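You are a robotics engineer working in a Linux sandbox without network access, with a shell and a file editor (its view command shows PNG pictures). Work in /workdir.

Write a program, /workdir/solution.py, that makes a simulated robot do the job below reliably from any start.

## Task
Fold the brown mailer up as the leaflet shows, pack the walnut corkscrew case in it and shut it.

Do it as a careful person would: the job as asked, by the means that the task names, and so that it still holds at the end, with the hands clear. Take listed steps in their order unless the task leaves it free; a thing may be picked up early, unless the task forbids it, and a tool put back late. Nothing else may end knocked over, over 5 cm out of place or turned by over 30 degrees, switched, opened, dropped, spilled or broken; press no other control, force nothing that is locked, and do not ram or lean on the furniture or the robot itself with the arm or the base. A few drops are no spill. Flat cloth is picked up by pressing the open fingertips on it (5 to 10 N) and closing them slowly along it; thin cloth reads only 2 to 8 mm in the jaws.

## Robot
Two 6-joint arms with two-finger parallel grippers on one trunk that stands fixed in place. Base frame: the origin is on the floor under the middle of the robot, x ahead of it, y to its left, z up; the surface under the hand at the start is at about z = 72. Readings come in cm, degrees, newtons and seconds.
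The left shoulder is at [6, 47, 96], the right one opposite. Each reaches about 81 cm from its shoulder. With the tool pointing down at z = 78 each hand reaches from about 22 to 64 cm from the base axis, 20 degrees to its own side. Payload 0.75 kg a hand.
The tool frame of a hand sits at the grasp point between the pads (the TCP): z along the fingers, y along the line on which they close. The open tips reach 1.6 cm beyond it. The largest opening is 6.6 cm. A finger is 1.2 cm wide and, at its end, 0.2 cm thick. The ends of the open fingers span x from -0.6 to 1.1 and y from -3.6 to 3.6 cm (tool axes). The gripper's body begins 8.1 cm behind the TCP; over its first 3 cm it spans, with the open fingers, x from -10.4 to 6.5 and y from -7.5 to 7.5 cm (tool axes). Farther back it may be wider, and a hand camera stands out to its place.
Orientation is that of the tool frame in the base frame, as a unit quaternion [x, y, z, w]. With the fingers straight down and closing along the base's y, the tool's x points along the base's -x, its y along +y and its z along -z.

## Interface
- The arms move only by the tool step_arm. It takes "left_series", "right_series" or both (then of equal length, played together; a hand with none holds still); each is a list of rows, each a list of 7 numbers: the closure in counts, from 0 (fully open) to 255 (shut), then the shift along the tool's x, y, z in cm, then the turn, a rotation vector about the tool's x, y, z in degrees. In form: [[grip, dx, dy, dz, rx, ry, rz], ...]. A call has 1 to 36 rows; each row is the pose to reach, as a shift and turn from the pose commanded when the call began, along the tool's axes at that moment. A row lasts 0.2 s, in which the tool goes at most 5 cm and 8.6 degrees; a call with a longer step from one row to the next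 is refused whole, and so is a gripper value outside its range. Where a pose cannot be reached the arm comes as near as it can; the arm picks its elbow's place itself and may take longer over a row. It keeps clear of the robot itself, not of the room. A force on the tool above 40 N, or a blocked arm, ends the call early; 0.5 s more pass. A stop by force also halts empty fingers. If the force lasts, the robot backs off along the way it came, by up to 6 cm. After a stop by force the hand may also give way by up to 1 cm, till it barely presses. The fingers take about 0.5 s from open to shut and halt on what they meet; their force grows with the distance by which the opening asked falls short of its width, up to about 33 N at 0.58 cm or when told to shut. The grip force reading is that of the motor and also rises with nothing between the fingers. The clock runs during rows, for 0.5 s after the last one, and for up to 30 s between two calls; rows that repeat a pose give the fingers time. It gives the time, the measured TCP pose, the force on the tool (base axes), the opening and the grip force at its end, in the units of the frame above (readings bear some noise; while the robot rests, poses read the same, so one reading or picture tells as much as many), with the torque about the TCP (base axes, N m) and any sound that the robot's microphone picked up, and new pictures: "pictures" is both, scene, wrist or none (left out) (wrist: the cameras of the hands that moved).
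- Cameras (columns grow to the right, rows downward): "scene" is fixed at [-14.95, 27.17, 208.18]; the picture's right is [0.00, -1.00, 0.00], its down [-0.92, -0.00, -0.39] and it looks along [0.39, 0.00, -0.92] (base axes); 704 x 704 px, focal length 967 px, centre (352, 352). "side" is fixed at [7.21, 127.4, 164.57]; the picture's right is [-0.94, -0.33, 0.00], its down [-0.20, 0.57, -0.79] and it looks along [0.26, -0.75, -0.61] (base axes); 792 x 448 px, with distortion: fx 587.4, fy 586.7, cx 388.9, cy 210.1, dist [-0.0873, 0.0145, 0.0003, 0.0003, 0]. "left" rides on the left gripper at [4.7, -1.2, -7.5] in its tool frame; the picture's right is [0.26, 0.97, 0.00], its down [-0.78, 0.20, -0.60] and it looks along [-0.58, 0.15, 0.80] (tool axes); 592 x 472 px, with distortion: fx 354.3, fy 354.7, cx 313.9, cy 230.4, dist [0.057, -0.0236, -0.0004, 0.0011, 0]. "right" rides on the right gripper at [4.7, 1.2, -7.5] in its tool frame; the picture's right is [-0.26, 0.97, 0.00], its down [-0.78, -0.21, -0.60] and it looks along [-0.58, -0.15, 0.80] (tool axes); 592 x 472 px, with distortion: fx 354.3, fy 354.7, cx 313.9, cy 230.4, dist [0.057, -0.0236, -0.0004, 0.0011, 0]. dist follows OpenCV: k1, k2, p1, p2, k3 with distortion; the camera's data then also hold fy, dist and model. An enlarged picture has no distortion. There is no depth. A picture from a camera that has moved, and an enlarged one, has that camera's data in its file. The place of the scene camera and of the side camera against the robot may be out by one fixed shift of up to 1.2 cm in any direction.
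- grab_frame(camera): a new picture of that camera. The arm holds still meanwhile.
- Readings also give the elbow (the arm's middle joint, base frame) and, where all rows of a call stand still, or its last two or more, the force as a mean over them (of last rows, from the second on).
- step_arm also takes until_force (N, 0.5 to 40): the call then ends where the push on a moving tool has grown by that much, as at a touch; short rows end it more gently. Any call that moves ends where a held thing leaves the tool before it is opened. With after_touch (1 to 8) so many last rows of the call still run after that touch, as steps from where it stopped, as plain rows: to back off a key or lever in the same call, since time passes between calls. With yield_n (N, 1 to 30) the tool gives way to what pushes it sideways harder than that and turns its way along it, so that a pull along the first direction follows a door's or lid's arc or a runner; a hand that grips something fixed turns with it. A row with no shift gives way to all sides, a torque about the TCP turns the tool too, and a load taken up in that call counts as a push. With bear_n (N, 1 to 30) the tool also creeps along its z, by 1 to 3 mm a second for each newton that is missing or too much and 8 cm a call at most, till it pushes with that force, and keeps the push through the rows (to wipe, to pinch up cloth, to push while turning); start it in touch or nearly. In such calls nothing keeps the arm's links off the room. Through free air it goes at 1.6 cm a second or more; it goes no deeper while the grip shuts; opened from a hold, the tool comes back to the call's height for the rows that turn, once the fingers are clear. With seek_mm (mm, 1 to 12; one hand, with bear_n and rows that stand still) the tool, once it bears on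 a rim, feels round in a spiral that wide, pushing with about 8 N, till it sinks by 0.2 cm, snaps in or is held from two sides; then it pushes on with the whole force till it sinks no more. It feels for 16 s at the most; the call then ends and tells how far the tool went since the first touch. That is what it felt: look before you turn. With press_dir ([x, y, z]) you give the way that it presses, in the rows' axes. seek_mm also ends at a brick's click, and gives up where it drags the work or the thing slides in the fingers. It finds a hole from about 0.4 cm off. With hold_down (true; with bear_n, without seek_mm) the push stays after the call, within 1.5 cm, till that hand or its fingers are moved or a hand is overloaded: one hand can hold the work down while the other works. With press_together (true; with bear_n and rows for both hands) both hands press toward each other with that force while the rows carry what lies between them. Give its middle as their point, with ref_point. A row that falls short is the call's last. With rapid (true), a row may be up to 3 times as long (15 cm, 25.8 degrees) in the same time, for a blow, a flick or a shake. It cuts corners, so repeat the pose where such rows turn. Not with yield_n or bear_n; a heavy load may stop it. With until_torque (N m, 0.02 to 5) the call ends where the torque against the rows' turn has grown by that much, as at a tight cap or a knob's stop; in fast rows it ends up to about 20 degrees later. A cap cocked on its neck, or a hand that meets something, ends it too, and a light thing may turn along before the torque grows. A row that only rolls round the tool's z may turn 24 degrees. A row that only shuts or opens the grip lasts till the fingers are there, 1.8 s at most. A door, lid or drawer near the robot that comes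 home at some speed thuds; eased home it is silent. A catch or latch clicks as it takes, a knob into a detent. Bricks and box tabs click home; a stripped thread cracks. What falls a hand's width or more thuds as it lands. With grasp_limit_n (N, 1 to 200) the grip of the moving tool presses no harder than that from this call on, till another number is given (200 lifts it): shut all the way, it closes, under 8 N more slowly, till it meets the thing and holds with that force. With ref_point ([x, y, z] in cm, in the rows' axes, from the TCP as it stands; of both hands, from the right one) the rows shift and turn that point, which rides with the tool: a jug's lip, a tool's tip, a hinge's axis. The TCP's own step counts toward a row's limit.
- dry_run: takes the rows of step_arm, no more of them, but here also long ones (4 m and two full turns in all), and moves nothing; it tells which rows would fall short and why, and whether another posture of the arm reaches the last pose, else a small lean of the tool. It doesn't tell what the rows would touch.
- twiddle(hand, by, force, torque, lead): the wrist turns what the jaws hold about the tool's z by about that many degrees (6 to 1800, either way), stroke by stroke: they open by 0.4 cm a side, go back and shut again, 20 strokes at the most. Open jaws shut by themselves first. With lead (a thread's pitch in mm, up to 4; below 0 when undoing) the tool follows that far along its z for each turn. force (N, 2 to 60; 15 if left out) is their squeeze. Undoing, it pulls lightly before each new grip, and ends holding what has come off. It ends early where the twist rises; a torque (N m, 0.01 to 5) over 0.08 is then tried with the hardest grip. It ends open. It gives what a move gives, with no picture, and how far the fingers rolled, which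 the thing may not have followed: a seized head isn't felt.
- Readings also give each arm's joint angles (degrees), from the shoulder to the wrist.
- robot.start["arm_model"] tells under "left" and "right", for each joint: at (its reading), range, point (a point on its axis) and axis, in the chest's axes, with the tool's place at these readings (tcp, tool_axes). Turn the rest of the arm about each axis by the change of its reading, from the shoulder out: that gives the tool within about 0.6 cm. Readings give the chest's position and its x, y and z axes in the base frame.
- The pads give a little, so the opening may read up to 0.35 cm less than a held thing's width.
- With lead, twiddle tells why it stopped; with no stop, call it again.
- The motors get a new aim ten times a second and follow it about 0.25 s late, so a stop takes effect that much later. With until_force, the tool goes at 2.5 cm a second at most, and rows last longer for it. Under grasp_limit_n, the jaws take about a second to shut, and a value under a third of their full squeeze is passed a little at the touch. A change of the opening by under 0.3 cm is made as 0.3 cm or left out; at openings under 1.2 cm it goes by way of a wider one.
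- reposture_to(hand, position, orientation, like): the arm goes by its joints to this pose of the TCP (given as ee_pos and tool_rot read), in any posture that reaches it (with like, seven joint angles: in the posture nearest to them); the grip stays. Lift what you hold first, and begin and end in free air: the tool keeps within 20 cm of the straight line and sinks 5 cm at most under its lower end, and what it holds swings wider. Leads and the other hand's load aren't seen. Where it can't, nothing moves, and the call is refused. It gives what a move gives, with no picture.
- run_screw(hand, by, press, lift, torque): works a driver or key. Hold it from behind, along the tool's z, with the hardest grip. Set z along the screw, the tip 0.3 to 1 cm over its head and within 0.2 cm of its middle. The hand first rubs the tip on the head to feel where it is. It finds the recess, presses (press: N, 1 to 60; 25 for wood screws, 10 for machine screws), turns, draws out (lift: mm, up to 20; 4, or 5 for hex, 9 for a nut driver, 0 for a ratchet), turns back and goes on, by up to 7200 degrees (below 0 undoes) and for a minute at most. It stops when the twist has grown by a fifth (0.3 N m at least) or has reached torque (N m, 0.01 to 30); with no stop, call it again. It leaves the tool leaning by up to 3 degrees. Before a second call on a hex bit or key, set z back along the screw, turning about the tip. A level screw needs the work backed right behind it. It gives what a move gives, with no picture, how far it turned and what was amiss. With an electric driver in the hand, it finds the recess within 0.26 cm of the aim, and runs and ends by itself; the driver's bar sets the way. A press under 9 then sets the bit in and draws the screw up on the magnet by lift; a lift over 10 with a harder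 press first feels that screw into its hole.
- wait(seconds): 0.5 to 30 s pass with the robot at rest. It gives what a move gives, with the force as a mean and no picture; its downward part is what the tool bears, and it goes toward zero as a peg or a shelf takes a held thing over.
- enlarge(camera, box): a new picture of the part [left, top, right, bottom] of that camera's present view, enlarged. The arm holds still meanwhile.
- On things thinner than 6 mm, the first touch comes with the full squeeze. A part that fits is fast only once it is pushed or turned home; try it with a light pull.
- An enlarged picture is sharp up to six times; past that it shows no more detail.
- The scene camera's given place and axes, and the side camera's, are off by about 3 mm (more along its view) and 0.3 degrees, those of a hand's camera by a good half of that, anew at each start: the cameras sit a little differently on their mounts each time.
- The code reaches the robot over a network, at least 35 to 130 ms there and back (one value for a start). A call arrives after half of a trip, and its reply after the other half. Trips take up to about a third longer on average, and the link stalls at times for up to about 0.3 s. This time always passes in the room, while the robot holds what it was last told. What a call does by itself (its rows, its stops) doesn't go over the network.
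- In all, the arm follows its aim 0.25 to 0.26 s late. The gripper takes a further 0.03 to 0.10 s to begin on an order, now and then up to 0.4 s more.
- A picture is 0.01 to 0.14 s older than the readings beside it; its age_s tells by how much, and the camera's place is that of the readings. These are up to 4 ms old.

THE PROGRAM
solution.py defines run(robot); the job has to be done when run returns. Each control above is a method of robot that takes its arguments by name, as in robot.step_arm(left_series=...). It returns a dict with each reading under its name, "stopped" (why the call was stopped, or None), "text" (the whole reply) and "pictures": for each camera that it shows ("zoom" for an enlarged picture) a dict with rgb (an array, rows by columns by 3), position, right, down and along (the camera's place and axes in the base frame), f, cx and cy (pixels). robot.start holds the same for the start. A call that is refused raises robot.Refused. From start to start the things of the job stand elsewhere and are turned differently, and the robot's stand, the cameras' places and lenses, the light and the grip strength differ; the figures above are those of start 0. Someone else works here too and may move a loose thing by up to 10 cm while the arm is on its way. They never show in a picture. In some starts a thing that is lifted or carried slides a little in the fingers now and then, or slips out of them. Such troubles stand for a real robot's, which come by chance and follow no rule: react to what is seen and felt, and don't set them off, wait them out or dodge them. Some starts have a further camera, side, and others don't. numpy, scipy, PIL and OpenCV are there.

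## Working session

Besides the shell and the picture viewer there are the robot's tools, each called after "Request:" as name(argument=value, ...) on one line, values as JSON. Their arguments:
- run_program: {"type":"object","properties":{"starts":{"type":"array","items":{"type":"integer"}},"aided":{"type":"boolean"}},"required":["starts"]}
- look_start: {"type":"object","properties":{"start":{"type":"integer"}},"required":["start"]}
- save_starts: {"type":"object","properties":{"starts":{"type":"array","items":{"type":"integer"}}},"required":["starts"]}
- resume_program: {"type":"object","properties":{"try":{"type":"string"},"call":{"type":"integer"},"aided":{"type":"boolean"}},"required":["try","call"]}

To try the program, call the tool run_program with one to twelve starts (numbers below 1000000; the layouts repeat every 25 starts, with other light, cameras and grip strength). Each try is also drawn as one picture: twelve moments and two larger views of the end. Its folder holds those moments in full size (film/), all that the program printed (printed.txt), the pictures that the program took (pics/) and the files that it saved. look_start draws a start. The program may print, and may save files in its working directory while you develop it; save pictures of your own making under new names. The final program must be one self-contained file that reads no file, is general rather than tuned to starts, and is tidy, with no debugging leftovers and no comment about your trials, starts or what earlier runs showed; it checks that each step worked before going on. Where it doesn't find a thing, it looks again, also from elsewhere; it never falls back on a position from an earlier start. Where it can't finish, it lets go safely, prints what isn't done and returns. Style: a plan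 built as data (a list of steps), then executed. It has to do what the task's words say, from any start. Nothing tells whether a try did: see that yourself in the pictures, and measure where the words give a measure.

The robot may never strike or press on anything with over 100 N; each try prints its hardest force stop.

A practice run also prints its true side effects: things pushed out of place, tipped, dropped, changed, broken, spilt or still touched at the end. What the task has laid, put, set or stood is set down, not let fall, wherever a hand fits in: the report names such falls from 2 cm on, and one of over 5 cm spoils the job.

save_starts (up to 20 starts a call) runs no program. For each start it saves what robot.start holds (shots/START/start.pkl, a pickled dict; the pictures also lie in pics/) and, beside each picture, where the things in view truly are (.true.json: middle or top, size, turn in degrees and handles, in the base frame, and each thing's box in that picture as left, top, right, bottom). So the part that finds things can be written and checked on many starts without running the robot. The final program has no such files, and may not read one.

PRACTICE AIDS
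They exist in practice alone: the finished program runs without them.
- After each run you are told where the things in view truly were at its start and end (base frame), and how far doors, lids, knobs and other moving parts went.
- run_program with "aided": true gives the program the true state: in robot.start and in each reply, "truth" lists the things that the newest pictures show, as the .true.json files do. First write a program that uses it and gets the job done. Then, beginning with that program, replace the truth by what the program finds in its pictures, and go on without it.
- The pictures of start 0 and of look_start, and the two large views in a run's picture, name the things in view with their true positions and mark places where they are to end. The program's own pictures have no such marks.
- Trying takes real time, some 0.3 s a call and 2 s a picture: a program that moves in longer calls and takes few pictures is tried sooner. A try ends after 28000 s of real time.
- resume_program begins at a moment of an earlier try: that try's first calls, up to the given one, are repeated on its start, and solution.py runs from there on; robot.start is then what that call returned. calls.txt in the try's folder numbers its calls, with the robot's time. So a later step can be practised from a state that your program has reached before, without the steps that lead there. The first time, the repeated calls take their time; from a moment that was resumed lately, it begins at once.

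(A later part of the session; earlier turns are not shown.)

```bash
cd /workdir && sed -n 1,380p src/f_job.py
```

```text
# ---------------------------------------------------------------- folding
# Poses are written for the right hand in the mailer's frame; the left hand takes their mirror images.

LEFT, RIGHT, BOTH = ("left",), ("right",), HANDS
DEEPEST = 152   # degrees to which a crease can be folded
SET = 87        # degrees at which it rests after it has been held there


def tips(point, R, y=0.0, x=0.25):
    """Tool pose that puts a spot of the fingers' ends at a point."""
    return pose(np.asarray(point, float) - R @ [x, y, 1.6], R)


def back_off(T, by):
    return T @ pose((0, 0, -by))


def raised(T, by):
    return pose((0, 0, by)) @ T


def turn_about(T, point, vec):
    R = rot(vec)
    return pose(np.asarray(point) - R @ point, R) @ T


def side_folds(outer, roll):
    """Angles of a side flap's three creases; the one nearer the base takes most of the roll."""
    top = np.interp(roll, [0, 24, 100, 130, 180], [0, 13, 88, 100, 90])
    return {"right outer": outer, "right top": top, "right inner": roll - top}


def other(hand):
    return HANDS[hand == "left"]


def mirrored(hand, T):
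    return T if hand == "right" else MIRROR_X @ T @ MIRROR_Y


def poke(arm, point):
    """Tool pose with the fingertips on a point, leaning away from the shoulder as far as the reach demands."""
    ray = (point - arm.shoulder)[:2]
    lean = degrees(np.arcsin(np.clip((np.linalg.norm(ray) - 55) / 21.6, 0.1, 0.8)))
    return tips(point, aim(degrees(atan2(ray[1], ray[0])), lean, 90 * arm.side))


BLANK_SPOTS = [(s * x, y, CARD) for s in (-1, 1)
               for x, y in ((11, 0), (5, 0), (0, 0), (3, -4), (4, 7.5), (0, 12.5), (5, 15), (0, 18))]
PINCHES = [(2.5, 11), (1.6, 12), (3.4, 12), (2.5, 13), (0.8, 12), (4.2, 12)]    # tilt and push, to be tried in turn
WALL_TOP = tips((8.8, 0, 5.1), aim(180, 40, 180), x=-0.3)
CASE_GRASPS = [tips((0, 0, 0.7 + 0.01 * lean), aim(0, lean)) for lean in range(6, 37, 5)]


class Job:
    slow = False
    def __init__(self, robot):
        self.rig = Rig(robot)
        self.eyes = Eyes(self.rig)
        self.box = self.case = None     # poses of the mailer and the case
        self.angles = {name: 0.0 for name in PANELS}
        self.edge = None                # y of the table's right edge
        self.holder = None
        self.surveyed = {}              # where the blank lay when each arm was calibrated
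        self.pinches = cycle(PINCHES)
        self.nudged = False             # whether the back wall has been set upright since it was last strained
        self.slack = 1.0                # share of the usual tolerance for the mailer's place
        self.felt = set()               # the hands that have felt the table's height

    def world(self, hand, T):
        return self.box @ mirrored(hand, T)

    def here(self, hand):
        return mirrored(hand, inv(self.box) @ self.rig.arms[hand].true())

    def go(self, hands, way, speed=12.0, gaps=None, force=None, **options):
        """Move through poses; force: what the fingertips are to push with, one for all poses or one for each."""
        way = way if isinstance(way, list) else [way]
        forces = np.broadcast_to(0.0 if force is None else force, (len(way), 3))
        ways = {h: [self.rig.arms[h].loaded(self.world(h, T), self.box[:3, :3] @ (F * [SIDE[h], 1, 1]))
                    for T, F in zip(way, forces)] for h in hands}
        self.aimed = way[-1]
        return self.rig.move(ways, speed, gaps, **options)

    def obstacles(self, hand):
        """Points of what a hand has to keep clear of."""
        rest = self.rig.arms[other(hand)]
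        things = [apply(self.box, card_points(self.angles)), apply(rest.true(), hand_points(rest.gap))]
        if not len(self.rig.arms[hand].load):
            things.append(apply(self.case, CASE_POINTS))
        return np.vstack(things)

    def travel(self, hand, T, gap=None):
        """Go through free air to a pose in the base frame."""
        arm = self.rig.arms[hand]
        corners = find_route(arm, arm.reach(T), max(arm.opening, gap or 0), self.obstacles(hand))
        return self.rig.play({hand: self.rig.swing_path(hand, corners)}, gap, free=True)

    def swing(self, hands, T, gap=None):
        for hand in hands:
            self.travel(hand, self.world(hand, T), gap)

    def park(self):
        """Let go of the mailer and take the hands out of the camera's way."""
        for hand, arm in sorted(self.rig.arms.items(), key=lambda item: item[1].braced):
            if arm.braced:
                self.let_go()
            if apart(arm.true(), parked(hand))[0] > 3:
                self.travel(hand, parked(hand))

    def lift_off(self, hands, by=6):
        here = {h: raised(self.rig.arms[h].true(), 0.8) for h in hands}
        self.rig.move({h: [T, back_off(T, by)] for h, T in here.items()}, 10, free=True)

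    def dwell(self, seconds):
        self.rig.take(self.rig.robot.wait(seconds=seconds))

    def survey(self, hand):
        """Calibrate an arm by what its camera sees of the flat blank."""
        blank = self.box
        self.eyes.forget(hand)
        for T in survey_poses(self.rig.arms[hand], blank):
            self.rig.swing({hand: T})
            self.eyes.sight(hand, blank)
        if len(self.eyes.sights[hand]) >= 3:
            self.surveyed[hand] = blank
        self.park()
        self.look()
        if np.any(np.array(apart(blank, self.box)) > (0.3, 1)):
            self.surveyed.pop(hand, None)

    def feel(self, hand):
        """Correct the arm's height by touching the blank."""
        self.hold(hand, tips((2, 0, CARD), aim(180, 25, 180), x=-0.3), force=12)
        self.rig.arms[hand].shift[2] -= np.clip(apply(self.here(hand), (-0.3, 0, 1.6))[2] - CARD + 0.05, -0.5, 0.5)
        self.felt.add(hand)

    def rub(self, ways, gap, press, check=None):
        """Set the fingertips on a thing and slide it over the table."""
        arms, pushed = {h: self.rig.arms[h] for h in ways}, {}
        for hand, way in ways.items():
            self.travel(hand, raised(way[0], 5), gap)
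            steps = np.diff([apply(T, TIP) for T in way[:1] + way], axis=0)
            pushes = press * (0.5 * steps / (np.linalg.norm(steps, axis=1)[:, None] + 0.1) - [0, 0, 1])
            pushed[hand] = [arms[hand].loaded(T, F) for T, F in zip(way, pushes)]
        if check:
            check()
        self.rig.move({h: raised(way[0], 0.7) for h, way in ways.items()}, 9, free=True)
        self.rig.move({h: way[:1] + way for h, way in pushed.items()}, 5)
        self.rig.move({h: [raised(arm.true(), z) for z in (-0.3, 1, 6)] for h, arm in arms.items()}, 6)

    def drag(self, goal):
        """Slide the blank towards a pose under both hands, or under the left alone till the right can reach it."""
        def track(spot):
            return np.array([apply(B, spot) for B in poses])

        def reach(hand, spot):
            return np.linalg.norm((track(spot) - self.rig.arms[hand].shoulder)[:, :2], axis=1).max()

        def strain(spots):
            span = (track(spots["left"]) - track(spots["right"]))[:, 1].min() if len(spots) > 1 else 19
            return 4 * max(19 - span, 0) + sum(max(reach(h, p) - 50, 0) + 3 * max(30 - track(p)[:, 0].min(), 0)
                                               + 0.02 * np.linalg.norm(p) for h, p in spots.items())

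        goal = pose(goal[:3, 3], self.box[:3, :3] @ rot_z(np.clip(yaw_of(inv(self.box) @ goal), -45, 45)))
        poses = [blend(self.box, goal, s) for s in np.linspace(0, 1.1, 9)]      # the fingers slip a little
        spots = min(({"left": a, "right": b} for a in BLANK_SPOTS for b in BLANK_SPOTS), key=strain)
        if reach("right", spots["right"]) > 64:
            poses = [pose(B[:3, 3], self.box[:3, :3]) for B in poses]
            spots = min(({"left": a} for a in BLANK_SPOTS), key=strain)
        self.rub({h: [poke(self.rig.arms[h], point) for point in track(p)] for h, p in spots.items()}, 0, 13)
        self.box = poses[-2]

    def hold(self, hand, T, gap=OPEN, force=14):
        """Hold the mailer down with the fingertips."""
        self.swing((hand,), back_off(T, 9), gap)
        self.go((hand,), back_off(T, 0.7), 9, free=True)
        self.go((hand,), [T, T], 3, force=[(0, 0, -3), (0, 0, -force)])
        self.holder = (hand, self.world(hand, T), force)
        self.rig.arms[hand].braced = True
        self.note("held", (hand,))

    def let_go(self):
        """End the hold on the mailer."""
        (hand, T, _), self.holder = self.holder, None
        self.rig.arms[hand].braced = False
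        if self.rig.arms[hand].opening > 1:
            self.lift_off((hand,), 9)
        else:
            gap = 2.5 if T[2, 3] < TABLE + 10 else 4
            self.rig.move({hand: [T, T, T, raised(T, 6)]}, 9, [0, gap, gap, gap], free=True)

    def stroke(self, hand, way, speed=6.0):
        """Work through stations of pose, opening and push, while the holding hand takes the reaction."""
        if self.slow and len(way) > self.slow:
            for k in range(0, len(way), self.slow):
                self.stroke(hand, way[k:k + self.slow], speed)
                self.note(f"k{k}", (hand,))
            return
        pushes = [self.box[:3, :3] @ (np.array(F) * [SIDE[hand], 1, 1]) for _, _, F in way]
        ways = {hand: [self.rig.arms[hand].loaded(self.world(hand, T), F) for (T, _, _), F in zip(way, pushes)]}
        gaps = {hand: [gap for _, gap, _ in way]}
        self.aimed = way[-1][0]
        if self.holder:
            helper, T, force = self.holder
            ways[helper] = [self.rig.arms[helper].loaded(T, F * [-0.8, -0.8, 0] - [0, 0, force]) for F in pushes]
        self.rig.move(ways, speed, gaps)

    def catch(self, hand, station, above=7):
        """Set a fingertip on the table by a flap's edge, press it against the edge and begin to lift, slowly."""
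        T, gap, push = station
        outside = pose(-1.0 * unit(push)) @ T
        self.swing((hand,), raised(outside, above), gap)
        self.go((hand,), raised(outside, 0.5), 9, free=True)
        way = [(outside, gap, (0, 0, -6))] + [(T, gap, s * push - [0, 0, down]) for s, down in ((0.5, 6), (1, 6), (1, 6), (1, 4), (1, 2), (1, 0))]
        self.stroke(hand, way + [(raised(T, z), gap, push) for z in (0.1, 0.25)], 2.5)

    def loosen(self, hand):
        """Pinch the flat front wall between its crease and its far edge and tilt the hand, so that it stays a little raised."""
        def pinned(angle, gap, inside=0.0):
            return tips((4.5, inside - 5.15, CARD), aim(90, -angle, 90), gap / 2 + 0.2)

        hands, arm, (low, force) = (hand,), self.rig.arms[hand], next(self.pinches)
        T, press = pinned(-low, 6.2, 0.75), (0, 0, -force)
        self.swing(hands, raised(T, 7), 6.2)
        self.go(hands, raised(T, 0.5), 9, free=True)
        self.go(hands, T, 3, force=(0, 0, -5))
        self.go(hands, [pinned(-low, 4.45)] * 5, 3, 0, force=press, grasp_limit_n=20)
        self.note("pinched", hands)
        for angles in ((3, 8), (16, 24, 33, 41, 50)):
            if arm.gap < 4.1:
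                raise Failed("the fingers slipped off the wall")
            self.go(hands, [pinned(a, 4.45) for a in angles], 6, force=(0, 0, -10))
        self.note("tilted", hands)
        self.dwell(5)
        self.go(hands, pinned(35, 4.45), 6, force=(0, 0, -5))
        self.go(hands, [raised(pinned(30, 4.45), 0.5)] + [raised(pinned(27, 5.45, 0.3), 0.6)] * 2, 3, [0, 5.45, 5.45],
                grasp_limit_n=200)
        self.go(hands, [raised(pinned(20, 5.45, 0.3), 2), raised(pinned(5, 5.45), 7)], 9, free=True)
        self.angles["front"] = 22
        self.note("off", hands)

    def raise_front(self, hand):
        def station(a, load=1.0):
            R = rot_y(16) @ aim(90, np.interp(a, [80, 130], [5.5, 12]), 90)
            gap = np.interp(a, [50, 100], [OPEN, 3])
            if a < 82:
                point = on_panel("front", {"front": a}, 6, -9.95) - (0, 0, 1.1)
            else:
                point = on_panel("front", {"front": a}, 6, -8.85)
            push = np.interp(a, [25, 50, 62, 90, 130, 150], [1, 4, 6.5, 6, 4.5, 3]) * np.array([-0.25, 1, 0])
            return tips(point, R, -gap / 2, 0.0), gap, load * (push + [0, 0, np.interp(a, [80, 130, 150], [0, -4.5, -6])])

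        self.hold(other(hand), tips((1.2, 4.5, CARD), aim(180, 28, 180), x=-0.3))
        T = pose((0, -1.2, 0)) @ station(25)[0]
        self.swing((hand,), raised(T, 6), OPEN)
        self.go((hand,), T, 9, free=True)
        self.stroke(hand, [station(a) for a in np.linspace(25, DEEPEST, 18)], 4)
        self.note("over", (hand,))
        self.dwell(10)
        self.note("dwelt", (hand,))
        self.stroke(hand, [station(a, s) for a, s in ((140, 0.3), (122, 0.2), (105, 0.1), (88, 0), (72, 0))], 8)
        self.angles["front"] = SET
        self.lift_off((hand,), 9)
        self.note("off", (hand,))

    def lift_lid(self, hand, to=76):
        """Lift a wing's rear edge on one corner of a fingertip, roll the other corner in under it and carry it up."""
        def station(a, tilt, turn, load=1.0):
            edge = on_panel("lid", {"back": a, "lid": min(0.8 * a, 11) * load}, 9.0, 18.86)
            R = rot(tilt * np.array([0.34, 0.94, 0])) @ aim(np.interp(a, [25, to], [-110, -97]) + turn, 5.5 + 0.2 * tilt, 90)
            push = np.interp(a, [10, 16, 30, to], [6.5, 5, 4, 2.3]) * np.array([-0.4, -0.92, 0])
            return tips(edge - (0, 0, np.interp(a, [35, to], [0, 1.5])), R, -OPEN / 2, -0.3), OPEN, load * push

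        self.hold(other(hand), tips((2.5, 0.3, CARD), aim(105, 16, 180), x=-0.3))
        self.catch(hand, station(0, 0, 14))
        self.stroke(hand, [station(a, 0, 14) for a in (1.5, 2.5, 4, 6)], 2.5)
        self.note("lifted", (hand,))
        self.stroke(hand, [station(7, 14, 14), station(8, 30, 14), station(8, 30, -6)], 2.5)
        self.note("rolled", (hand,))
        self.stroke(hand, [station(a, 30, -6) for a in (10, 12, 15, 18, 22, 26, 30)], 3)
        self.note("past", (hand,))
        self.stroke(hand, [station(a, np.interp(a, [30, 60], [30, 12]), -4) for a in np.linspace(30, to, 8)[1:]], 6)
        self.note("up", (hand,))
        self.dwell(3)
        self.stroke(hand, [station(a, 12, 0, 0) for a in (to - 15, to - 30, to - 45, to - 54)], 10)
        self.angles["back"] = 38
        self.lift_off((hand,), 7)
        self.note("off", (hand,))

    def raise_back(self, hand):
        """Push the lid over from behind, sliding towards its crease so that the back wall takes the bend."""
        def station(a, load=1.0):
            R = rot((-np.interp(a, [38, 90, 130], [14, 20, 24]), 0, 0)) @ aim(180, np.interp(a, [38, 100], [45, 25]))
            folds = {"back": a, "lid": load * np.interp(a, [38, 65, 115, 140], [0, 10, 10, 5])}
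            x, y = np.interp(a, [80, 130], [3, 0.5]), np.interp(a, [114, 140], [22, 10.8])
            point = on_panel("lid", folds, 4.8, 24.15) - (1.8, 0, 2) if a < 80 else on_panel("lid", folds, x, y)
            push = np.interp(a, [38, 60, 130, 145], [0, 26, 26, 36]) / (y - 5.15)
            return tips(point, R, -0.2), 0, load * push * np.array([0, -sin(radians(a)), cos(radians(a))])

        self.hold(other(hand), tips((15.8, 0, CARD), aim(180, 25, 180), x=-0.3))
        T = pose((0, 1.3, 0)) @ station(self.angles["back"], 0)[0]
        self.swing((hand,), back_off(T, 8), 0)
        self.go((hand,), T, 10, free=True)
        self.stroke(hand, [station(a) for a in np.linspace(self.angles["back"], 110, 9)], 10)
        self.note("upright", (hand,))
        self.stroke(hand, [station(a) for a in np.linspace(116, DEEPEST, 8)], 7)
        self.note("over", (hand,))
        self.dwell(7)
        self.stroke(hand, [station(a, 0) for a in (140, 130, 120, 110, 95, 81)], 12)
        self.angles["back"] = SET
        self.lift_off((hand,), 6)
        self.note("off", (hand,))

    def grip(self, hand, T, above, gap, force):
        """Take a standing panel by its faces and hold the mailer down by it."""
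        self.swing((hand,), above, gap)
        self.go((hand,), T, 9, free=True)
        self.rig.rest((hand,), 4, 0)
        self.go((hand,), [T, T], 3, force=[(0, 0, -3), (0, 0, -force)])
        self.holder = (hand, self.world(hand, T), force)
        self.rig.arms[hand].braced = True
        self.note("gripped", (hand,))

    def grip_front(self, hand):
        T = tips((4.0, -5.15, 2.7), aim(180, 42))
        if self.angles[hand + " outer"] > 60:
            T = tips((4.3, -5.15, 2.7), aim(180, 29, 180))
        self.grip(hand, T, raised(T, 5), 3, 10)

    def fold_ear(self, hand, wall):
        name = f"right {wall} ear"

        def station(b, load=1.0):
            folds = {wall: np.interp(b, [0, 20, 100, 140], [self.angles[wall], 90, 90, 90 if wall == "front" else 81]), name: b}
            push = 2.0 * load * panel_poses(folds)[name][:3, 2] - (0, 0, np.interp(b, [60, 120], [0, 0.5]))
            if wall == "back":
                R = aim(np.interp(b, [0, 80, 155], [192, 168, 154]), 53, 90)
                return tips(on_panel(name, folds, 12.0, 7.3), R, 0, np.interp(b, [0, 60, 120], [1.0, 0.6, -0.3])), 0, push
            point = on_panel(name, folds, 12.0, -7.3)
            gap = float(np.clip(point[1] + 7.2, 1.5, 5.5))
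            return tips(point, aim(180, 36), -gap / 2 - np.interp(b, [0, 40, 110], [0.6, 0.2, 0]), np.interp(b, [20, 60], [0.25, -0.2])), gap, push

        self.grip_front(other(hand))
        self.nudged = False
        T, gap, push = station(-18)
        T = pose(-0.8 * unit(push)) @ T
        self.swing((hand,), back_off(T, 7), gap)
        self.go((hand,), T, 9, free=True)
        self.stroke(hand, [station(b) for b in np.linspace(-12, 155, 15)], 5)
        self.note("over", (hand,))
        self.dwell(7)
        T, gap, _ = station(80)
        self.stroke(hand, [station(b, 0) for b in (140, 120, 100, 80)] + [(back_off(raised(T, 1), 7), gap, (0, 0, 0))], 9)
        self.angles[f"{hand} {wall} ear"] = SET
        self.note("off", (hand,))

    def lift_side(self, hand):
        """Tilt the mailer by its front wall, put the fingers under the side flap's edge and carry it up."""
        def station(a, t, load=1.0):
            R = aim(np.interp(a, [40, 90], [180, 168]), 42)
            folds, slope = side_folds(a, t), a + t
            point = on_panel("right inner", folds, 18.97, -2.2) + 2.2 * (rot_y(14.6) @ R[:, 2]) * np.array([1, 0, 1])
            if slope > 63:
                point = on_panel("right inner", folds, 16.8, -2.2)
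            push = load * 2.0 * np.array([-sin(radians(slope)), 0, cos(radians(slope))])
            return tips(point, R, 0, -0.3), 2.0, push

        self.grip_front(other(hand))
        helper, held, force = self.holder
        s, far = SIDE[hand], 9.0 if self.angles[other(hand) + " outer"] > 60 else 19.0
        tilt = degrees(3.6 / (19 + far))
        tilted = self.box @ turn_about(inv(self.box) @ held, (-s * far, 0, 0), (0, -s * tilt, 0))
        T, gap, _ = station(12, 8)
        self.swing((hand,), pose((4, 0, 6)) @ T, gap)
        self.rig.arms[helper].braced = False
        self.rig.move({helper: [held, tilted]}, 3)
        self.note("tilted", (helper,))
        self.go((hand,), [pose((3, 0, 0)) @ T, T], 8, free=True)
        self.note("under", (hand,))
```

```bash
cd /workdir && sed -n 380,730p src/f_job.py
```

```text
        self.note("under", (hand,))
        self.stroke(hand, [station(13, 10), station(15, 12)], 2)
        self.rig.arms[helper].braced = True
        self.note("down", (hand,))
        self.stroke(hand, [station(a, np.interp(a, [15, 40], [12, 14])) for a in (22, 30, 40, 50, 60, 70, 80, 88)], 6)
        self.note("up", (hand,))
        self.stroke(hand, [station(90, t) for t in (30, 50, 70)], 6)
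        self.note("over", (hand,))
        self.dwell(4)
        self.stroke(hand, [station(a, t, 0) for a, t in ((80, 55), (65, 45), (50, 35), (38, 28))], 9)
        self.angles.update({hand + " outer": 48, hand + " top": 35})
        self.lift_off((hand,), 4)
        self.note("off", (hand,))

    def roll_side(self, hand):
        """Push the inner wall over the ears and down with one finger while the other backs the outer wall, then clamp."""
        def station(a, t, load=1.0):
            folds, slope = side_folds(a, t), a + t
            point = on_panel("right inner", folds, np.interp(t, [110, 150], [17.4, 18.0]), -1.5)
            gap = max(np.interp(t, [90, 115], [9.7, 9.05]) - point[0], 2.0 if t < 100 else 0)
            push = load * np.interp(t, [40, 80, 110], [1.5, 3, 4]) * panel_poses(folds)["right inner"][:3, 2]
            R = rot((12, 0, 0)) @ aim(180, np.interp(slope, [110, 180], [12, 2]), -90)
            return tips(point, R, -gap / 2 - np.interp(slope, [150, 210], [0.2, 0])), gap, push * [t < 105, 0, 1]

        def backing(a, lean, gap):
            """With the flap curled already, the outer finger stands the wall up while the inner one passes over it."""
            push = np.interp(a, [45, 90], [0, 4]) * panel_poses({"right outer": a})["right outer"][:3, 2]
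            point = on_panel("right outer", {"right outer": a}, 12.9, -1.5)
            return tips(point, rot((12, 0, 0)) @ aim(180, lean, -90), gap / 2), gap, push

        def clamp(lean, gap):
            return tips((9.0, -1.5, 1.1), rot((12, 0, 0)) @ aim(180, lean, -90), gap / 2), 0, (0, 0, 0)

        self.grip_front(other(hand))
        clicks = self.rig.clicks
        if self.angles[hand + " top"] + self.angles[hand + " inner"] < 72:
            T, gap, _ = station(38, 28)
            T = pose((0.8, 0, 0)) @ T
            self.swing((hand,), raised(T, 5), gap)
            way = [station(*w) for w in ((50, 38), (62, 48), (74, 58), (84, 70), (89, 82), (90, 94), (90, 106))]
        else:
            T = backing(25, 22, OPEN)[0]
            self.swing((hand,), back_off(T, 8), OPEN)
            way = [backing(*w) for w in ((45, 22, OPEN), (68, 22, OPEN), (90, 24, OPEN), (90, 24, 4.6), (90, 12, 4))]
        self.go((hand,), T, 9, free=True)
        self.stroke(hand, way, 6)
        self.note("t106", (hand,))
        self.stroke(hand, [station(90, t) for t in (118, 130, 140, 150, 158)], 4)
        self.note("t160", (hand,))
        self.stroke(hand, [clamp(-3, 2.0)] * 3, 3)
        self.note("clamp", (hand,))
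        for out, back in ((8, -6), (12, -8), (14, -10), (14, -10)):
            for lean in (out, back):
                self.stroke(hand, [clamp(lean, self.rig.arms[hand].gap)], 3)
                self.note("rock", (hand,))
            if self.rig.clicks > clicks:
                break
        self.stroke(hand, [clamp(0, self.rig.arms[hand].gap)], 3)
        T = station(90, 180)[0]
        self.stroke(hand, [(T, 2.4, (0, 0, 0))] * 2 + [(raised(T, 7), 2.4, (0, 0, 0))], 9)
        self.angles.update({k.replace("right", hand): v for k, v in side_folds(90, 180).items()})
        self.nudged &= self.rig.clicks > clicks or self.locked(other(hand))
        self.note("off", (hand,))

    def nudge_back(self, hand):
        """Push the lid forward by its wing, so that the back wall rests as upright as it can."""
        def station(a):
            return tips(on_panel("lid", {"back": a}, 9.5, 15.5), aim(186, 50, 90), 0, 1.0), 0, (0, 0, 0)

        self.grip_front(other(hand))
        self.swing((hand,), back_off(station(68)[0], 6), 0)
        self.go((hand,), station(68)[0], 9, free=True)
        self.stroke(hand, [station(a) for a in (80, 90, 100)], 6)
        self.note("nudged", (hand,))
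        self.nudged = True
        self.stroke(hand, [station(90), station(78), (back_off(station(78)[0], 6), 0, (0, 0, 0))], 8)
        self.note("off", (hand,))

    def slide(self, goal):
        """Slide the mailer to another place by its front wall."""
        self.grip_front("right" if max(self.box[1, 3], goal[1, 3]) < 9 and self.angles["right wing"] < 30 else "left")
        hand, T, force = self.holder
        arm, moved = self.rig.arms[hand], goal @ inv(self.box) @ T
        arm.braced = False
        self.rig.move({hand: [T, moved]}, 6)
        held = self.rig.arms[hand].loaded(moved, np.array([0, 0, -force]))
        self.rig.move({hand: [held, held]}, 3)
        arm.braced, self.box, self.holder = True, goal, (hand, moved, force)

    def bring(self, goal):
        """Move the mailer to a place, by whatever hold it offers at this stage."""
        self.slack = 1.0
        if self.angles["front"] < 70:
            self.drag(goal)
        elif self.angles["left wing"] < 30:
            self.slide(goal)
        else:
            poses = [blend(self.box, goal, s) for s in np.linspace(0, 1, 6)]
            self.rub({h: [B @ mirrored(h, WALL_TOP) for B in poses] for h in HANDS}, OPEN, 11)
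            self.box = goal

    def stands_at(self, place):
        return np.all(np.r_[np.abs(place - self.box)[:2, 3], apart(self.box, place)[1]] / (1.2, 2.2, 5) < self.slack)

    def taken_ground(self, place):
        """Places on the table that the mailer and the right hand need for the work."""
        card = card_points(self.angles)[::3]
        swept = [apply(blend(self.box, place, s), card)[:, :2] for s in np.linspace(0, 1, 8)]
        return cKDTree(np.vstack(swept + [np.mgrid[20:x, -32:y].reshape(2, -1).T for x, y in ((47, 0), (52, -12))]))

    @staticmethod
    def room(ground, case):
        return ground.query(apply(case, CASE_POINTS[CASE_POINTS[:, 2] == 0])[:, :2])[0].min()

    def case_clear(self, place):
        return self.room(self.taken_ground(place), self.case) > 1.0

    def case_spots(self, place):
        """Places on the table at which the case is out of the way, the best first."""
        ground, shoulder = self.taken_ground(place), self.rig.arms["right"].shoulder
        spots = [flat(x, y, yaw) for x in range(54, 64) for y in np.arange(max(self.edge + 3.8, -20), -4) for yaw in (0, 20)]
        return sorted(spots, key=lambda T: 0.1 * (np.linalg.norm(T[:3, 3] - shoulder) + T[1, 3]) - min(self.room(ground, T), 3))

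    def in_reach(self, T):
        arm = self.rig.arms["right"]
        return arm.solve(pose(1.2 * unit(T[:3, 3] - arm.shoulder)) @ T) is not None

    def case_grasps(self, case):
        """The case's frame turned to point away from the arm, and the poses in it from which it can be taken."""
        if case[:3, 0] @ (case[:3, 3] - self.rig.arms["right"].shoulder) < 0:
            case = case @ pose(R=rot_z(180))
        grasps = [G for G in CASE_GRASPS if self.in_reach(case @ G)]
        card = cKDTree(apply(self.box, card_points(self.angles))) if grasps else None
        return case, [G for G in grasps if card.query(apply(case @ G, GRIPPER))[0].min() > 1]

    def pull_case(self):
        """Draw the case under the fingertips to the nearest place at which it can be taken."""
        ground = cKDTree(apply(self.box, card_points(self.angles))[:, :2])
        shifts = sorted(((x, y, 0) for x in range(-14, 9) for y in range(-16, 5) if hypot(x, y) > 2), key=np.linalg.norm)
        spots = (pose(shift) @ self.case for shift in shifts if self.case[1, 3] + shift[1] > self.edge + 4.5)
        spot = next((T for T in spots if self.room(ground, T) > 1.5 and len(self.case_grasps(T)[1]) > 3), None)
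        if spot is None:
            raise Failed("there is no place at which the case can be taken")
        along = unit(spot[:3, 3] - self.case[:3, 3])
        points = np.linspace(self.case[:3, 3] - along, spot[:3, 3], 8) + (0, 0, CASE[2])
        self.rub({"right": [poke(self.rig.arms["right"], p) for p in points]}, 0, 12, self.check_case)
        self.case = spot

    def check_case(self):
        if not self.eyes.sees_case(self.case):
            raise Failed("the case is no longer where it was seen")

    def take_case(self, case, grasp):
        arm = self.rig.arms["right"]
        self.case, self.grasp = case, grasp
        self.travel("right", raised(case @ grasp, 6), OPEN)
        self.check_case()
        self.rig.move({"right": case @ grasp}, 8, free=True)
        self.rig.rest(RIGHT, 3, 0)
        self.note("took", RIGHT)
        if abs(arm.gap - CASE[1] + 0.15) > 0.4:
            raise Failed("the jaws did not close on the case")
        arm.load = apply(inv(grasp), CASE_POINTS)
        self.rig.move({"right": raised(case @ grasp, 2.5)}, 8)

    def set_case(self, spot):
        arm, T = self.rig.arms["right"], spot @ self.grasp
        self.travel("right", raised(T, 2.5))
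        self.rig.move({"right": [raised(T, 0.4), arm.loaded(T, np.array([0, 0, -3.0]))]}, 5)
        arm.load, self.case = Arm.load, spot
        self.rig.rest(RIGHT, 3, OPEN)
        self.note("set", RIGHT)
        self.rig.move({"right": raised(T, 6)}, 9, free=True)

    def move_case(self, place):
        spots, (case, grasps) = self.case_spots(place), self.case_grasps(self.case)
        for spot in spots[:12]:
            for grasp in grasps:
                if self.in_reach(spot @ grasp):
                    self.take_case(case, grasp)
                    return self.set_case(spot)
        self.pull_case()

    def pack(self):
        def held(y, z, tilt):
            return turn_about(pose((0, y, z), rot_z(180)), (0, y - 2.4, z), (tilt, 0, 0)) @ self.grasp

        case, grasps = self.case_grasps(self.case)
        if not grasps:
            return self.pull_case()
        self.take_case(case, grasps[0])
        self.swing(RIGHT, pose((17, 0, 0)) @ held(-2.5, 8.5, 16))
        self.go(RIGHT, held(-2.5, 8, 16), 15, free=True)
        self.note("above", RIGHT)
        self.go(RIGHT, [held(-1.2, 5.3, 16), held(0.1, 2, 16), held(0.5, 0.5, 16)], 5)
        self.note("in", RIGHT)
        self.go(RIGHT, [held(0.5, CARD, 16), held(0.3, CARD, 10)], 3, force=(0, 0, -3))
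        self.note("down", RIGHT)
        self.rig.arms["right"].load, self.case = Arm.load, self.box @ pose((0, 0.4, CARD))
        self.rig.rest(RIGHT, 3, 5.6)
        self.note("open", RIGHT)
        self.go(RIGHT, [held(0.3, 1, 10), held(-0.5, 3, 16), held(-3, 7, 16)], 8, free=True)
        self.note("off", RIGHT)

    def grip_tuck(self, hand):
        slope = self.angles["back"] + self.angles["lid"] + self.angles["tuck"] - 90
        T = tips(on_panel("tuck", self.angles, 4, 21.2, CARD / 2), rot((slope, 0, 0)) @ aim(180, 16, 180))
        self.grip(hand, T, back_off(T, 6), 5, 8)

    def fold_wing(self, hand):
        def station(w, load=1.0):
            folds, marks = {**self.angles, "right wing": w}, [0, 45, 90, 125, 155]
            forward = np.interp(w, marks, [-12, -5, 8, 20, 32]) + folds["back"] + folds["lid"] - 90
            R = rot((forward, 0, 0)) @ aim(180, np.interp(w, marks, [28, 25, 20, 12, 6]), 90)
            x, y = np.interp(w, marks, [0.85, 0.8, 0.25, -0.3, -0.3]), np.interp(w, marks, [0, 0.2, 0.25, 0.2, 0.1])
            push = load * np.interp(w, [0, 15], [1, 4.4]) * panel_poses(folds)["right wing"][:3, 2]
            return tips(on_panel("right wing", folds, 10.9, 16.7), R, y, x), 0, push

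        self.grip_tuck(other(hand))
        T = pose((0, 1.2, 0)) @ station(0)[0]
        self.swing((hand,), back_off(T, 7), 0)
        self.go((hand,), T, 9, free=True)
        self.stroke(hand, [station(w) for w in np.linspace(0, 155, 14)], 5)
        self.note("over", (hand,))
        self.dwell(2.5)
        T = station(75)[0]
        self.stroke(hand, [station(w, 0) for w in (140, 120, 100, 75)] + [(back_off(T, 7), 0, (0, 0, 0))], 9)
        self.angles[hand + " wing"] = 97
        self.note("off", (hand,))

    def fold_tuck(self):
        """Take the tuck flap by its end and roll the hand about its crease."""
        def station(t, forward=1.0):
            folds = {**self.angles, "lid": np.interp(forward * t, [0, 30], [self.angles["lid"], 10]), "tuck": t}
            R = rot((folds["back"] + folds["lid"] + t - 90, 0, 0)) @ aim(180, 72, 180)
            return tips(on_panel("tuck", folds, 5.2, 21.9, CARD / 2), R)

        self.hold("left", WALL_TOP, force=12)
        T = station(self.angles["tuck"], 0)
        self.swing(RIGHT, back_off(T, 6), 5)
        self.go(RIGHT, T, 9, free=True)
        self.rig.rest(RIGHT, 4, 0)
        self.note("gripped", RIGHT)
        self.go(RIGHT, [station(t) for t in np.linspace(10, 106, 13)], 6, force=(0, 0, -1.5), spin=24)
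        self.note("over", RIGHT)
        self.dwell(7)
        self.note("dwelt", RIGHT)
        self.go(RIGHT, [station(t, f) for t, f in ((95, 0.3), (85, 0.2), (75, 0.15), (66, 0.1), (58, 0))], 6, spin=24)
        self.note("back", RIGHT)
        self.go(RIGHT, [station(58, 0)] * 2 + [back_off(station(58, 0), 5)], 9, 3, free=True)
        self.angles["tuck"] = 50
        self.note("off", RIGHT)

    def close_lid(self):
        """Fold the tuck under one fingertip, pinch the corner of lid and tuck, carry it in and press the lid home."""
        def corner(lid, tuck):
            """The fingertips' spots on the tuck and the lid, and the two creases."""
            folds = {**self.angles, "lid": lid, "tuck": tuck}
            return [on_panel(name, folds, 0, y) for name, y in (("tuck", 22.4), ("lid", 17.4), ("lid", 19.9), ("lid", 9.95))]

        def hand(tilt):
            return rot((tilt, 0, 0)) @ aim(180, np.interp(tilt, [5, 30], [26, 12]))

        def pushing(share, tuck, gap, tilt, moment):
            lid = rest + share * give
            spot, _, *creases = corner(lid, tuck)
            moments = moment, min(19, 3 * share * give, 0.9 * give)
            force = np.linalg.solve([np.cross([1, 0, 0], spot - crease)[1:] for crease in creases], moments)
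            return tips(spot, hand(lid + tilt), gap / 2, 0.75), gap, np.r_[0, force]

        def pinching(lid, tuck, along):
            front, rear, *_ = corner(lid, tuck)
            gap, tilt = np.linalg.norm(front - rear), lid + tuck / 2 - 90
            return tips(front, hand(tilt), gap / 2, 0.75), gap, rot((lid, 0, 0)) @ [0, -2.8, -along]

        def pressing(lid, gap, tilt, down):
            return tips(corner(lid, 90)[1], hand(tilt), -gap / 2, 0.75), gap, (0, 0, -down)

        self.hold("left", WALL_TOP, force=12)
        rest, tuck = self.angles["lid"], self.angles["tuck"]
        give = np.clip(50 - rest, 2, 21)    # degrees by which the lid yields to the push on the tuck
        T, gap, _ = pushing(0, tuck, 4.6, -3, 0)
        T = pose((0, 0.5, 0.5)) @ T
        self.swing(RIGHT, raised(T, 3), gap)
        self.go(RIGHT, T, 9, free=True)
        self.note("at", RIGHT)
        self.stroke("right", [pushing(*w) for w in (
            (0.15, tuck + 6, 4.6, -7, 3), (0.25, max(72, tuck + 9), 4.6, -12, 10), (0.5, 84, 4.6, -21, 14),
            (0.7, 91, 4.5, -29, 17), (0.9, 99, 4.2, -35, 18), (1, 105, 3.7, -38, 18))], 3)
        self.note("pushed", RIGHT)
        self.stroke("right", [pinching(rest + give + 2, 112, 6), pinching(rest + give + 4, 122, 3)], 2)
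        self.note("pinched", RIGHT)
        self.stroke("right", [pinching(a, 122, 2) for a in np.linspace(rest + give + 4, 74, 8)[1:]], 4)
        self.note("entered", RIGHT)
        self.stroke("right", [pressing(74, 3.6, 30, 4), pressing(76, 5, 12, 5), pressing(83, 5, 8, 8)], 3)
        self.note("pressed", RIGHT)
        self.angles.update(lid=74, tuck=100)
        self.lift_off(RIGHT, 8)
        self.note("off", RIGHT)

    def press_lid(self):
        """Press the lid home at its front edge."""
        def station(lid):
            return tips(on_panel("lid", {**self.angles, "lid": lid}, 0, 19.2), aim(180, 15))

        self.swing(RIGHT, raised(station(self.angles["lid"]), 4), 0)
        self.go(RIGHT, raised(station(self.angles["lid"]), 0.4), 8, free=True)
        self.go(RIGHT, [station(91)] * 2, 3, force=[(0, 0, -4), (0, 0, -14)])
        self.note("pressed", RIGHT)
        self.dwell(8)
        self.angles.update(lid=90, tuck=90)
        self.go(RIGHT, [station(91), station(87), raised(station(87), 5)], 4)
        self.note("off", RIGHT)

    def locked(self, hand):
        return self.angles[hand + " top"] + self.angles[hand + " inner"] > 170

    def packed(self):
        case = inv(self.box) @ self.case
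        return np.all(np.abs(apply(case, CASE_POINTS)[:, :2]) < (8.3, 5.3))

    def recover(self):
        """After a mishap: put down what is held, let go and draw both hands back."""
        right = self.rig.arms["right"]
        self.holder, self.slack = None, 0.6
        with suppress(Failed):
            if len(right.load) and right.gap > CASE[1] - 0.6:
                self.rig.move({"right": raised(right.true(), 4)}, 6)
                self.set_case(self.case)
        right.load = Arm.load
        for hand, arm in self.rig.arms.items():
            arm.braced = False
            with suppress(Failed):
                if arm.true()[2, 3] < TABLE + 25:
                    self.rig.withdraw(hand)
        self.park()
        for hand in HANDS:
            self.rig.settle(hand)

    def begin(self, name):
        pass

    def look(self, *creases):
        pass

    def note(self, tag, hands, y=0):
        pass
```

```bash
cd /workdir && cat src/g_plan.py dev/devlib.py
```

```text
# ---------------------------------------------------------------- the plan

Step = namedtuple("Step", "name act done creases tries needed", defaults=((), 4, True))


def make_plan(job):
    """The steps in their order; each tells by what was last seen whether it is done."""
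    def fold(name, act, crease, least, *creases, tries=4):
        return Step(name, act, lambda: job.angles[crease] >= least, (crease, *creases), tries)

    def stage(name, place, steps, clear=True):
        """Steps for which the mailer has to stand at a place, led by those that see to it."""
        def unless_over(check):
            return lambda: all(step.done() for step in steps if step.needed) or check()

        return [Step(f"move the case out of the way of {name}", partial(job.move_case, place),
                     unless_over(lambda: not clear or job.packed() or job.case_clear(place)), tries=5),
                Step(f"set the mailer square for {name}", partial(job.bring, place),
                     unless_over(partial(job.stands_at, place)), tries=8)] + steps

    def calibrated(hand, place=None):
        return lambda: hand in job.surveyed and (place is None or apart(job.surveyed[hand], place)[0] < 9)

    lying = flat(35.6, max(5.5, job.edge + 19.5), -86)
    plan = [Step(f"calibrate the {hand} arm", partial(job.survey, hand), calibrated(hand)) for hand in HANDS]
    plan += stage("the front and back walls", lying, [
        *[Step(f"calibrate the {hand} arm at the place of work", partial(job.survey, hand), calibrated(hand, lying))
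          for hand in HANDS],
        *[Step(f"feel the table with the {hand} hand", partial(job.feel, hand), lambda hand=hand: hand in job.felt)
          for hand in HANDS],
        fold("loosen the front wall", partial(job.loosen, "left"), "front", 16, tries=8),
        fold("raise the front wall", partial(job.raise_front, "left"), "front", 76),
        fold("lift the lid", partial(job.lift_lid, "left"), "back", 24, "lid"),
        fold("raise the back wall", partial(job.raise_back, "left"), "back", 72, "lid")])
    walls = [fold(f"fold in the {hand} {wall} ear", partial(job.fold_ear, hand, wall), f"{hand} {wall} ear", 74)
             for hand in HANDS for wall in ("back", "front")]
    walls.append(Step("set the back wall upright", partial(job.nudge_back, "right"), lambda: job.nudged, ("back", "lid"), needed=False))
    for hand in HANDS[::-1]:
        walls += [fold(f"raise the {hand} outer wall", partial(job.lift_side, hand), hand + " outer", 32, hand + " top"),
                  Step(f"roll in the {hand} inner wall", partial(job.roll_side, hand), partial(job.locked, hand),
                       (hand + " outer", hand + " top", hand + " inner"))]
    plan += stage("the ears and side walls", flat(38, 2.5, -89), walls)
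    plan += stage("packing", flat(38, 2.5, -89), [Step("pack the case", job.pack, job.packed, tries=6)], clear=False)
    plan += stage("the lid", flat(40, 1.5, -91), [
        *[fold(f"fold the {hand} wing", partial(job.fold_wing, hand), hand + " wing", 86) for hand in HANDS[::-1]],
        fold("fold the tuck flap", job.fold_tuck, "tuck", 40, "lid"),
        fold("close the lid", job.close_lid, "lid", 66, "tuck")])
    return plan + [fold("press the lid home", job.press_lid, "lid", 87, "tuck")]


def execute(job, plan):
    """Always do the first step that is not done; give back those that are left."""
    tried = Counter()
    while True:
        left = [step for step in plan if not step.done() and (step.needed or tried[step.name] < step.tries)]
        if not left or tried[left[0].name] >= left[0].tries:
            return left
        step = left[0]
        tried[step.name] += 1
        job.begin(step.name)
        try:
            step.act()
            job.park()
        except (Failed, job.rig.robot.Refused) as why:
            print(f"{step.name}: {why}")
            job.recover()
        job.look(*step.creases)


import pickle, time, os
np.set_printoptions(precision=2, suppress=True, linewidth=200)
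def say(*a):
    open('log.txt','a').write(' '.join(str(x) for x in a)+'\n')
NAMES={'front wall':'front','back wall':'back','lid':'lid','tuck flap':'tuck'}
for h in HANDS:
    for a,b in (('front ear','front ear'),('back ear','back ear'),('outer wall','outer'),('wall top','top'),('inner wall','inner'),('lid wing','wing')): NAMES[f'{h} {a}']=f'{h} {b}'
SHORT={n:(''.join(w[0] for w in n.split()) if ' ' in n else {'front':'F','back':'B'}.get(n,n)) for n in NAMES.values()}
def truth_box(reply):
    T={t['name']:t for t in reply.get('truth') or []}
    ang={NAMES[k[13:]]:t['now'] for k,t in T.items() if k[13:] in NAMES}
    case=[(t['centre'],t['yaw'],t.get('tilt')) for k,t in T.items() if 'walnut' in k]
    m=T.get('brown mailer'); return (flat(*m['centre'][:2],m['yaw']) if m else None),ang,(case[0] if case else None),(m or {}).get('tilt')
def show(ang,old={}): return ' '.join(f'{SHORT[k]}={v:.0f}' for k,v in sorted(ang.items()) if k in SHORT and abs(v-old.get(k,0))>2.5)
def where(B): return f'@{B[0,3]:.1f},{B[1,3]:.1f} {yaw_of(B):.0f}' if B is not None else ''
def wsnap(rig,h,name,off,half=70):
    sg=-SIDE[h]
    right=np.array([.26*sg,.97,0]); down=np.array([-.78,.2*sg,-.6]); along=np.array([-.58,.15*sg,.8]); d=np.array(off)-[4.7,-1.2*sg,-7.5]
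    u=354*(d@right)/(d@along)+314; v=354*(d@down)/(d@along)+230
    u=np.clip(u,half*1.25,592-half*1.25); v=np.clip(v,half,472-half)
    r=rig.robot.enlarge(camera=h,box=[int(u-half*1.25),int(v-half),int(u+half*1.25),int(v+half)])
    cv2.imwrite(f'{name}_w.png',r['pictures']['zoom']['rgb'][:,:,::-1]); return r
class Counted:
    """counts the calls and remembers the last pictures' replies"""
    def __init__(s,robot,n=0): s.robot=robot; s.start=robot.start; s.Refused=robot.Refused; s.n=n; s.last={}; s._h=[]
    def __getattr__(s,name):
        def call(**k):
            s.n+=1; r=getattr(s.robot,name)(**k); s.last[name]=r; s.hist=getattr(s,'_h',[])
            s.hist.append(truth_box(r)[1]); del s.hist[:-6]
            odd=[l for l in r.get('text','').split('\n') if l.strip() and not l.startswith(('time:','left_','right_','chest ','left joints','right joints','truth','stops so far'))]
            if odd and name not in('grab_frame','enlarge') and 'pictures' not in k: say('      TXT',' | '.join(odd)[:220])
            return r
        return call
def packpic(p): return {**{k:v for k,v in p.items() if k!='rgb'},'png':cv2.imencode('.png',np.asarray(p['rgb']))[1]}
class Notes:
    D=np.eye(4); n=0; seen={}; pics={}
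    def note(self,tag,hands=('right',),y=0):
        out=[]; f=lambda v:'('+' '.join(f'{x:.1f}' for x in v)+')'
        for hand in hands:
            a=self.rig.arms[hand]; T=inv(self.box)@a.true(); G=inv(self.box)@(self.world(hand,self.aimed) if hasattr(self,'aimed') and tag not in('off','rubbed','tilted','dragged','took','set','pulled') else a.true_at(a.goal))
            if tag!='off': out.append(f"{hand[0].upper()}{f(apply(T,TIP)-apply(G,TIP))} g{a.gap:.1f} F{np.linalg.norm(a.force):.0f}")
        H=self.holder
        if H and H[0] not in hands:
            a=self.rig.arms[H[0]]; out.append(f"H{f(self.box[:3,:3].T@(apply(a.true(),TIP)-apply(H[1],TIP)))}")
        B,ang,case,tilt=truth_box(self.rig.reply)
        say('   ',tag,*out,show(ang,self.seen),where(B),f't{tilt}' if tilt else '')
        if tag in self.pics: self.n+=1; wsnap(self.rig,hands[0],f'{self.n:02d}{tag}',self.pics[tag],45)
    def begin(self,name):
        self.step=name; self.rig.take(self.rig.robot.wait(seconds=0.5)) if self.marks else 0
        say(f"# {name}  t={self.rig.reply['time']:.0f} call={self.rig.robot.n} wall={time.time()-T0:.0f}")
        if self.marks:
            d={k:v for k,v in self.__dict__.items() if k not in('rig','eyes','pinches')}
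            pickle.dump((d,{h:a.__dict__ for h,a in self.rig.arms.items()},self.rig.clicks,{k:v for k,v in self.eyes.__dict__.items() if k not in('rig','robot','sights','scene','last_full')},self.scene0),open(f's{self.rig.robot.n}.pkl','wb'))
    marks=True
    def recover(self):
        import traceback; say('   FAIL',traceback.format_exc().strip().split('\n')[-1][:200]); Job.recover(self)
    def record(self,creases,before):
        R=self.rig.robot; full,zoom=R.last['grab_frame'],R.last['enlarge']
        B,ang,case,tilt=truth_box(full); B2,ang2,case2,_=truth_box(zoom); ang={**ang2,**ang}; B=B if B is not None else B2; case=case or case2
        for part in creases+('back','front'):
            if part not in ang and B is not None:
                P=apply(B@panel_poses(self.angles)[part],SHEETS[part]); uv=self.eyes.scene.project(P.mean(0)[None],self.eyes.camera)[0]
                ang={**truth_box(R.enlarge(camera='scene',box=[int(v) for v in np.clip(np.r_[uv-25,uv+25],0,703)]))[1],**ang}
        for a in R._h[::-1]: ang={**a,**ang}
        self.n+=1; old=self.seen; self.seen={**old,**ang}
        pickle.dump(dict(step=getattr(self,'step',''),creases=creases,before=before,full=packpic(full['pictures']['scene']),zoom=packpic(zoom['pictures']['zoom']),box=B,D=self.D,angles=self.seen,shown=list(ang),case=case,tilt=tilt,camera=self.eyes.camera,
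                         arms={h:(a.links(a.q+a.offset),a.gap,a.shoulder) for h,a in self.rig.arms.items()},holder=self.holder,edge=self.edge),open(f'look{R.n:03d}.pkl','wb'))
        return B,ang,case,tilt,old
class DevJob(Notes,Job):
    def look(self,*creases):
        before=(self.box,dict(self.angles),self.case)
        if max(self.angles.values())<5 and not creases:
            first=self.box is None; self.box=self.eyes.find_blank(first); B,ang,case,tilt,old=self.record(creases,before)
            if first: self.edge=find_table_edge(self.eyes.last_full)
            self.D=pose(self.box[:3,3]-B[:3,3])
        else:
            self.eyes.grab(); self.eyes.zoom(np.vstack([apply(pose((x,y,0))@self.box,card_points(self.angles)) for x in(-2,2) for y in(-2,2)]))
            B,ang,case,tilt,old=self.record(creases,before); self.angles.update(ang)
            if B is not None: self.box=self.D@B
        if case: self.case=self.D@flat(*case[0][:2],case[1])
        say('    =>',show(ang,old),where(B),f't{tilt}' if tilt else '',case if case and (before[2] is None or apart(before[2],self.case)[0]>.3) else '')
T0=time.time()
def start_job(robot,cls=DevJob):
    j=cls(Counted(robot)); j.scene0=robot.start['pictures']['scene']; j.rig.swing({h:parked(h) for h in HANDS}); j.look(); return j
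def load_job(run,call,robot,cls=DevJob):
    d,arms,clicks,e,scene=pickle.load(open(f'/workdir/runs/{run}/s{call}.pkl','rb'))
    for h,v in list(arms.items()): arms[h]=Arm.__new__(Arm); arms[h].__dict__.update(v)
    j=cls.__new__(cls); j.__dict__.update(dict(pinches=cycle(PINCHES),nudged=False,slack=1.0)); j.__dict__.update(d); j.rig=Rig.__new__(Rig); R=Counted(robot,call); j.rig.__dict__.update(robot=R,arms=arms,clicks=clicks,reply=robot.start)
    j.eyes=Eyes.__new__(Eyes); j.eyes.__dict__.update(e,rig=j.rig,robot=R,scene=View(scene),sights={h:[] for h in HANDS}); return j
def finish(j):
    left=execute(j,make_plan(j)); say('LEFT',[s.name for s in left][:2],f"t={j.rig.reply['time']:.0f} wall={time.time()-T0:.0f}"); j.recover() if j.holder else 0
```

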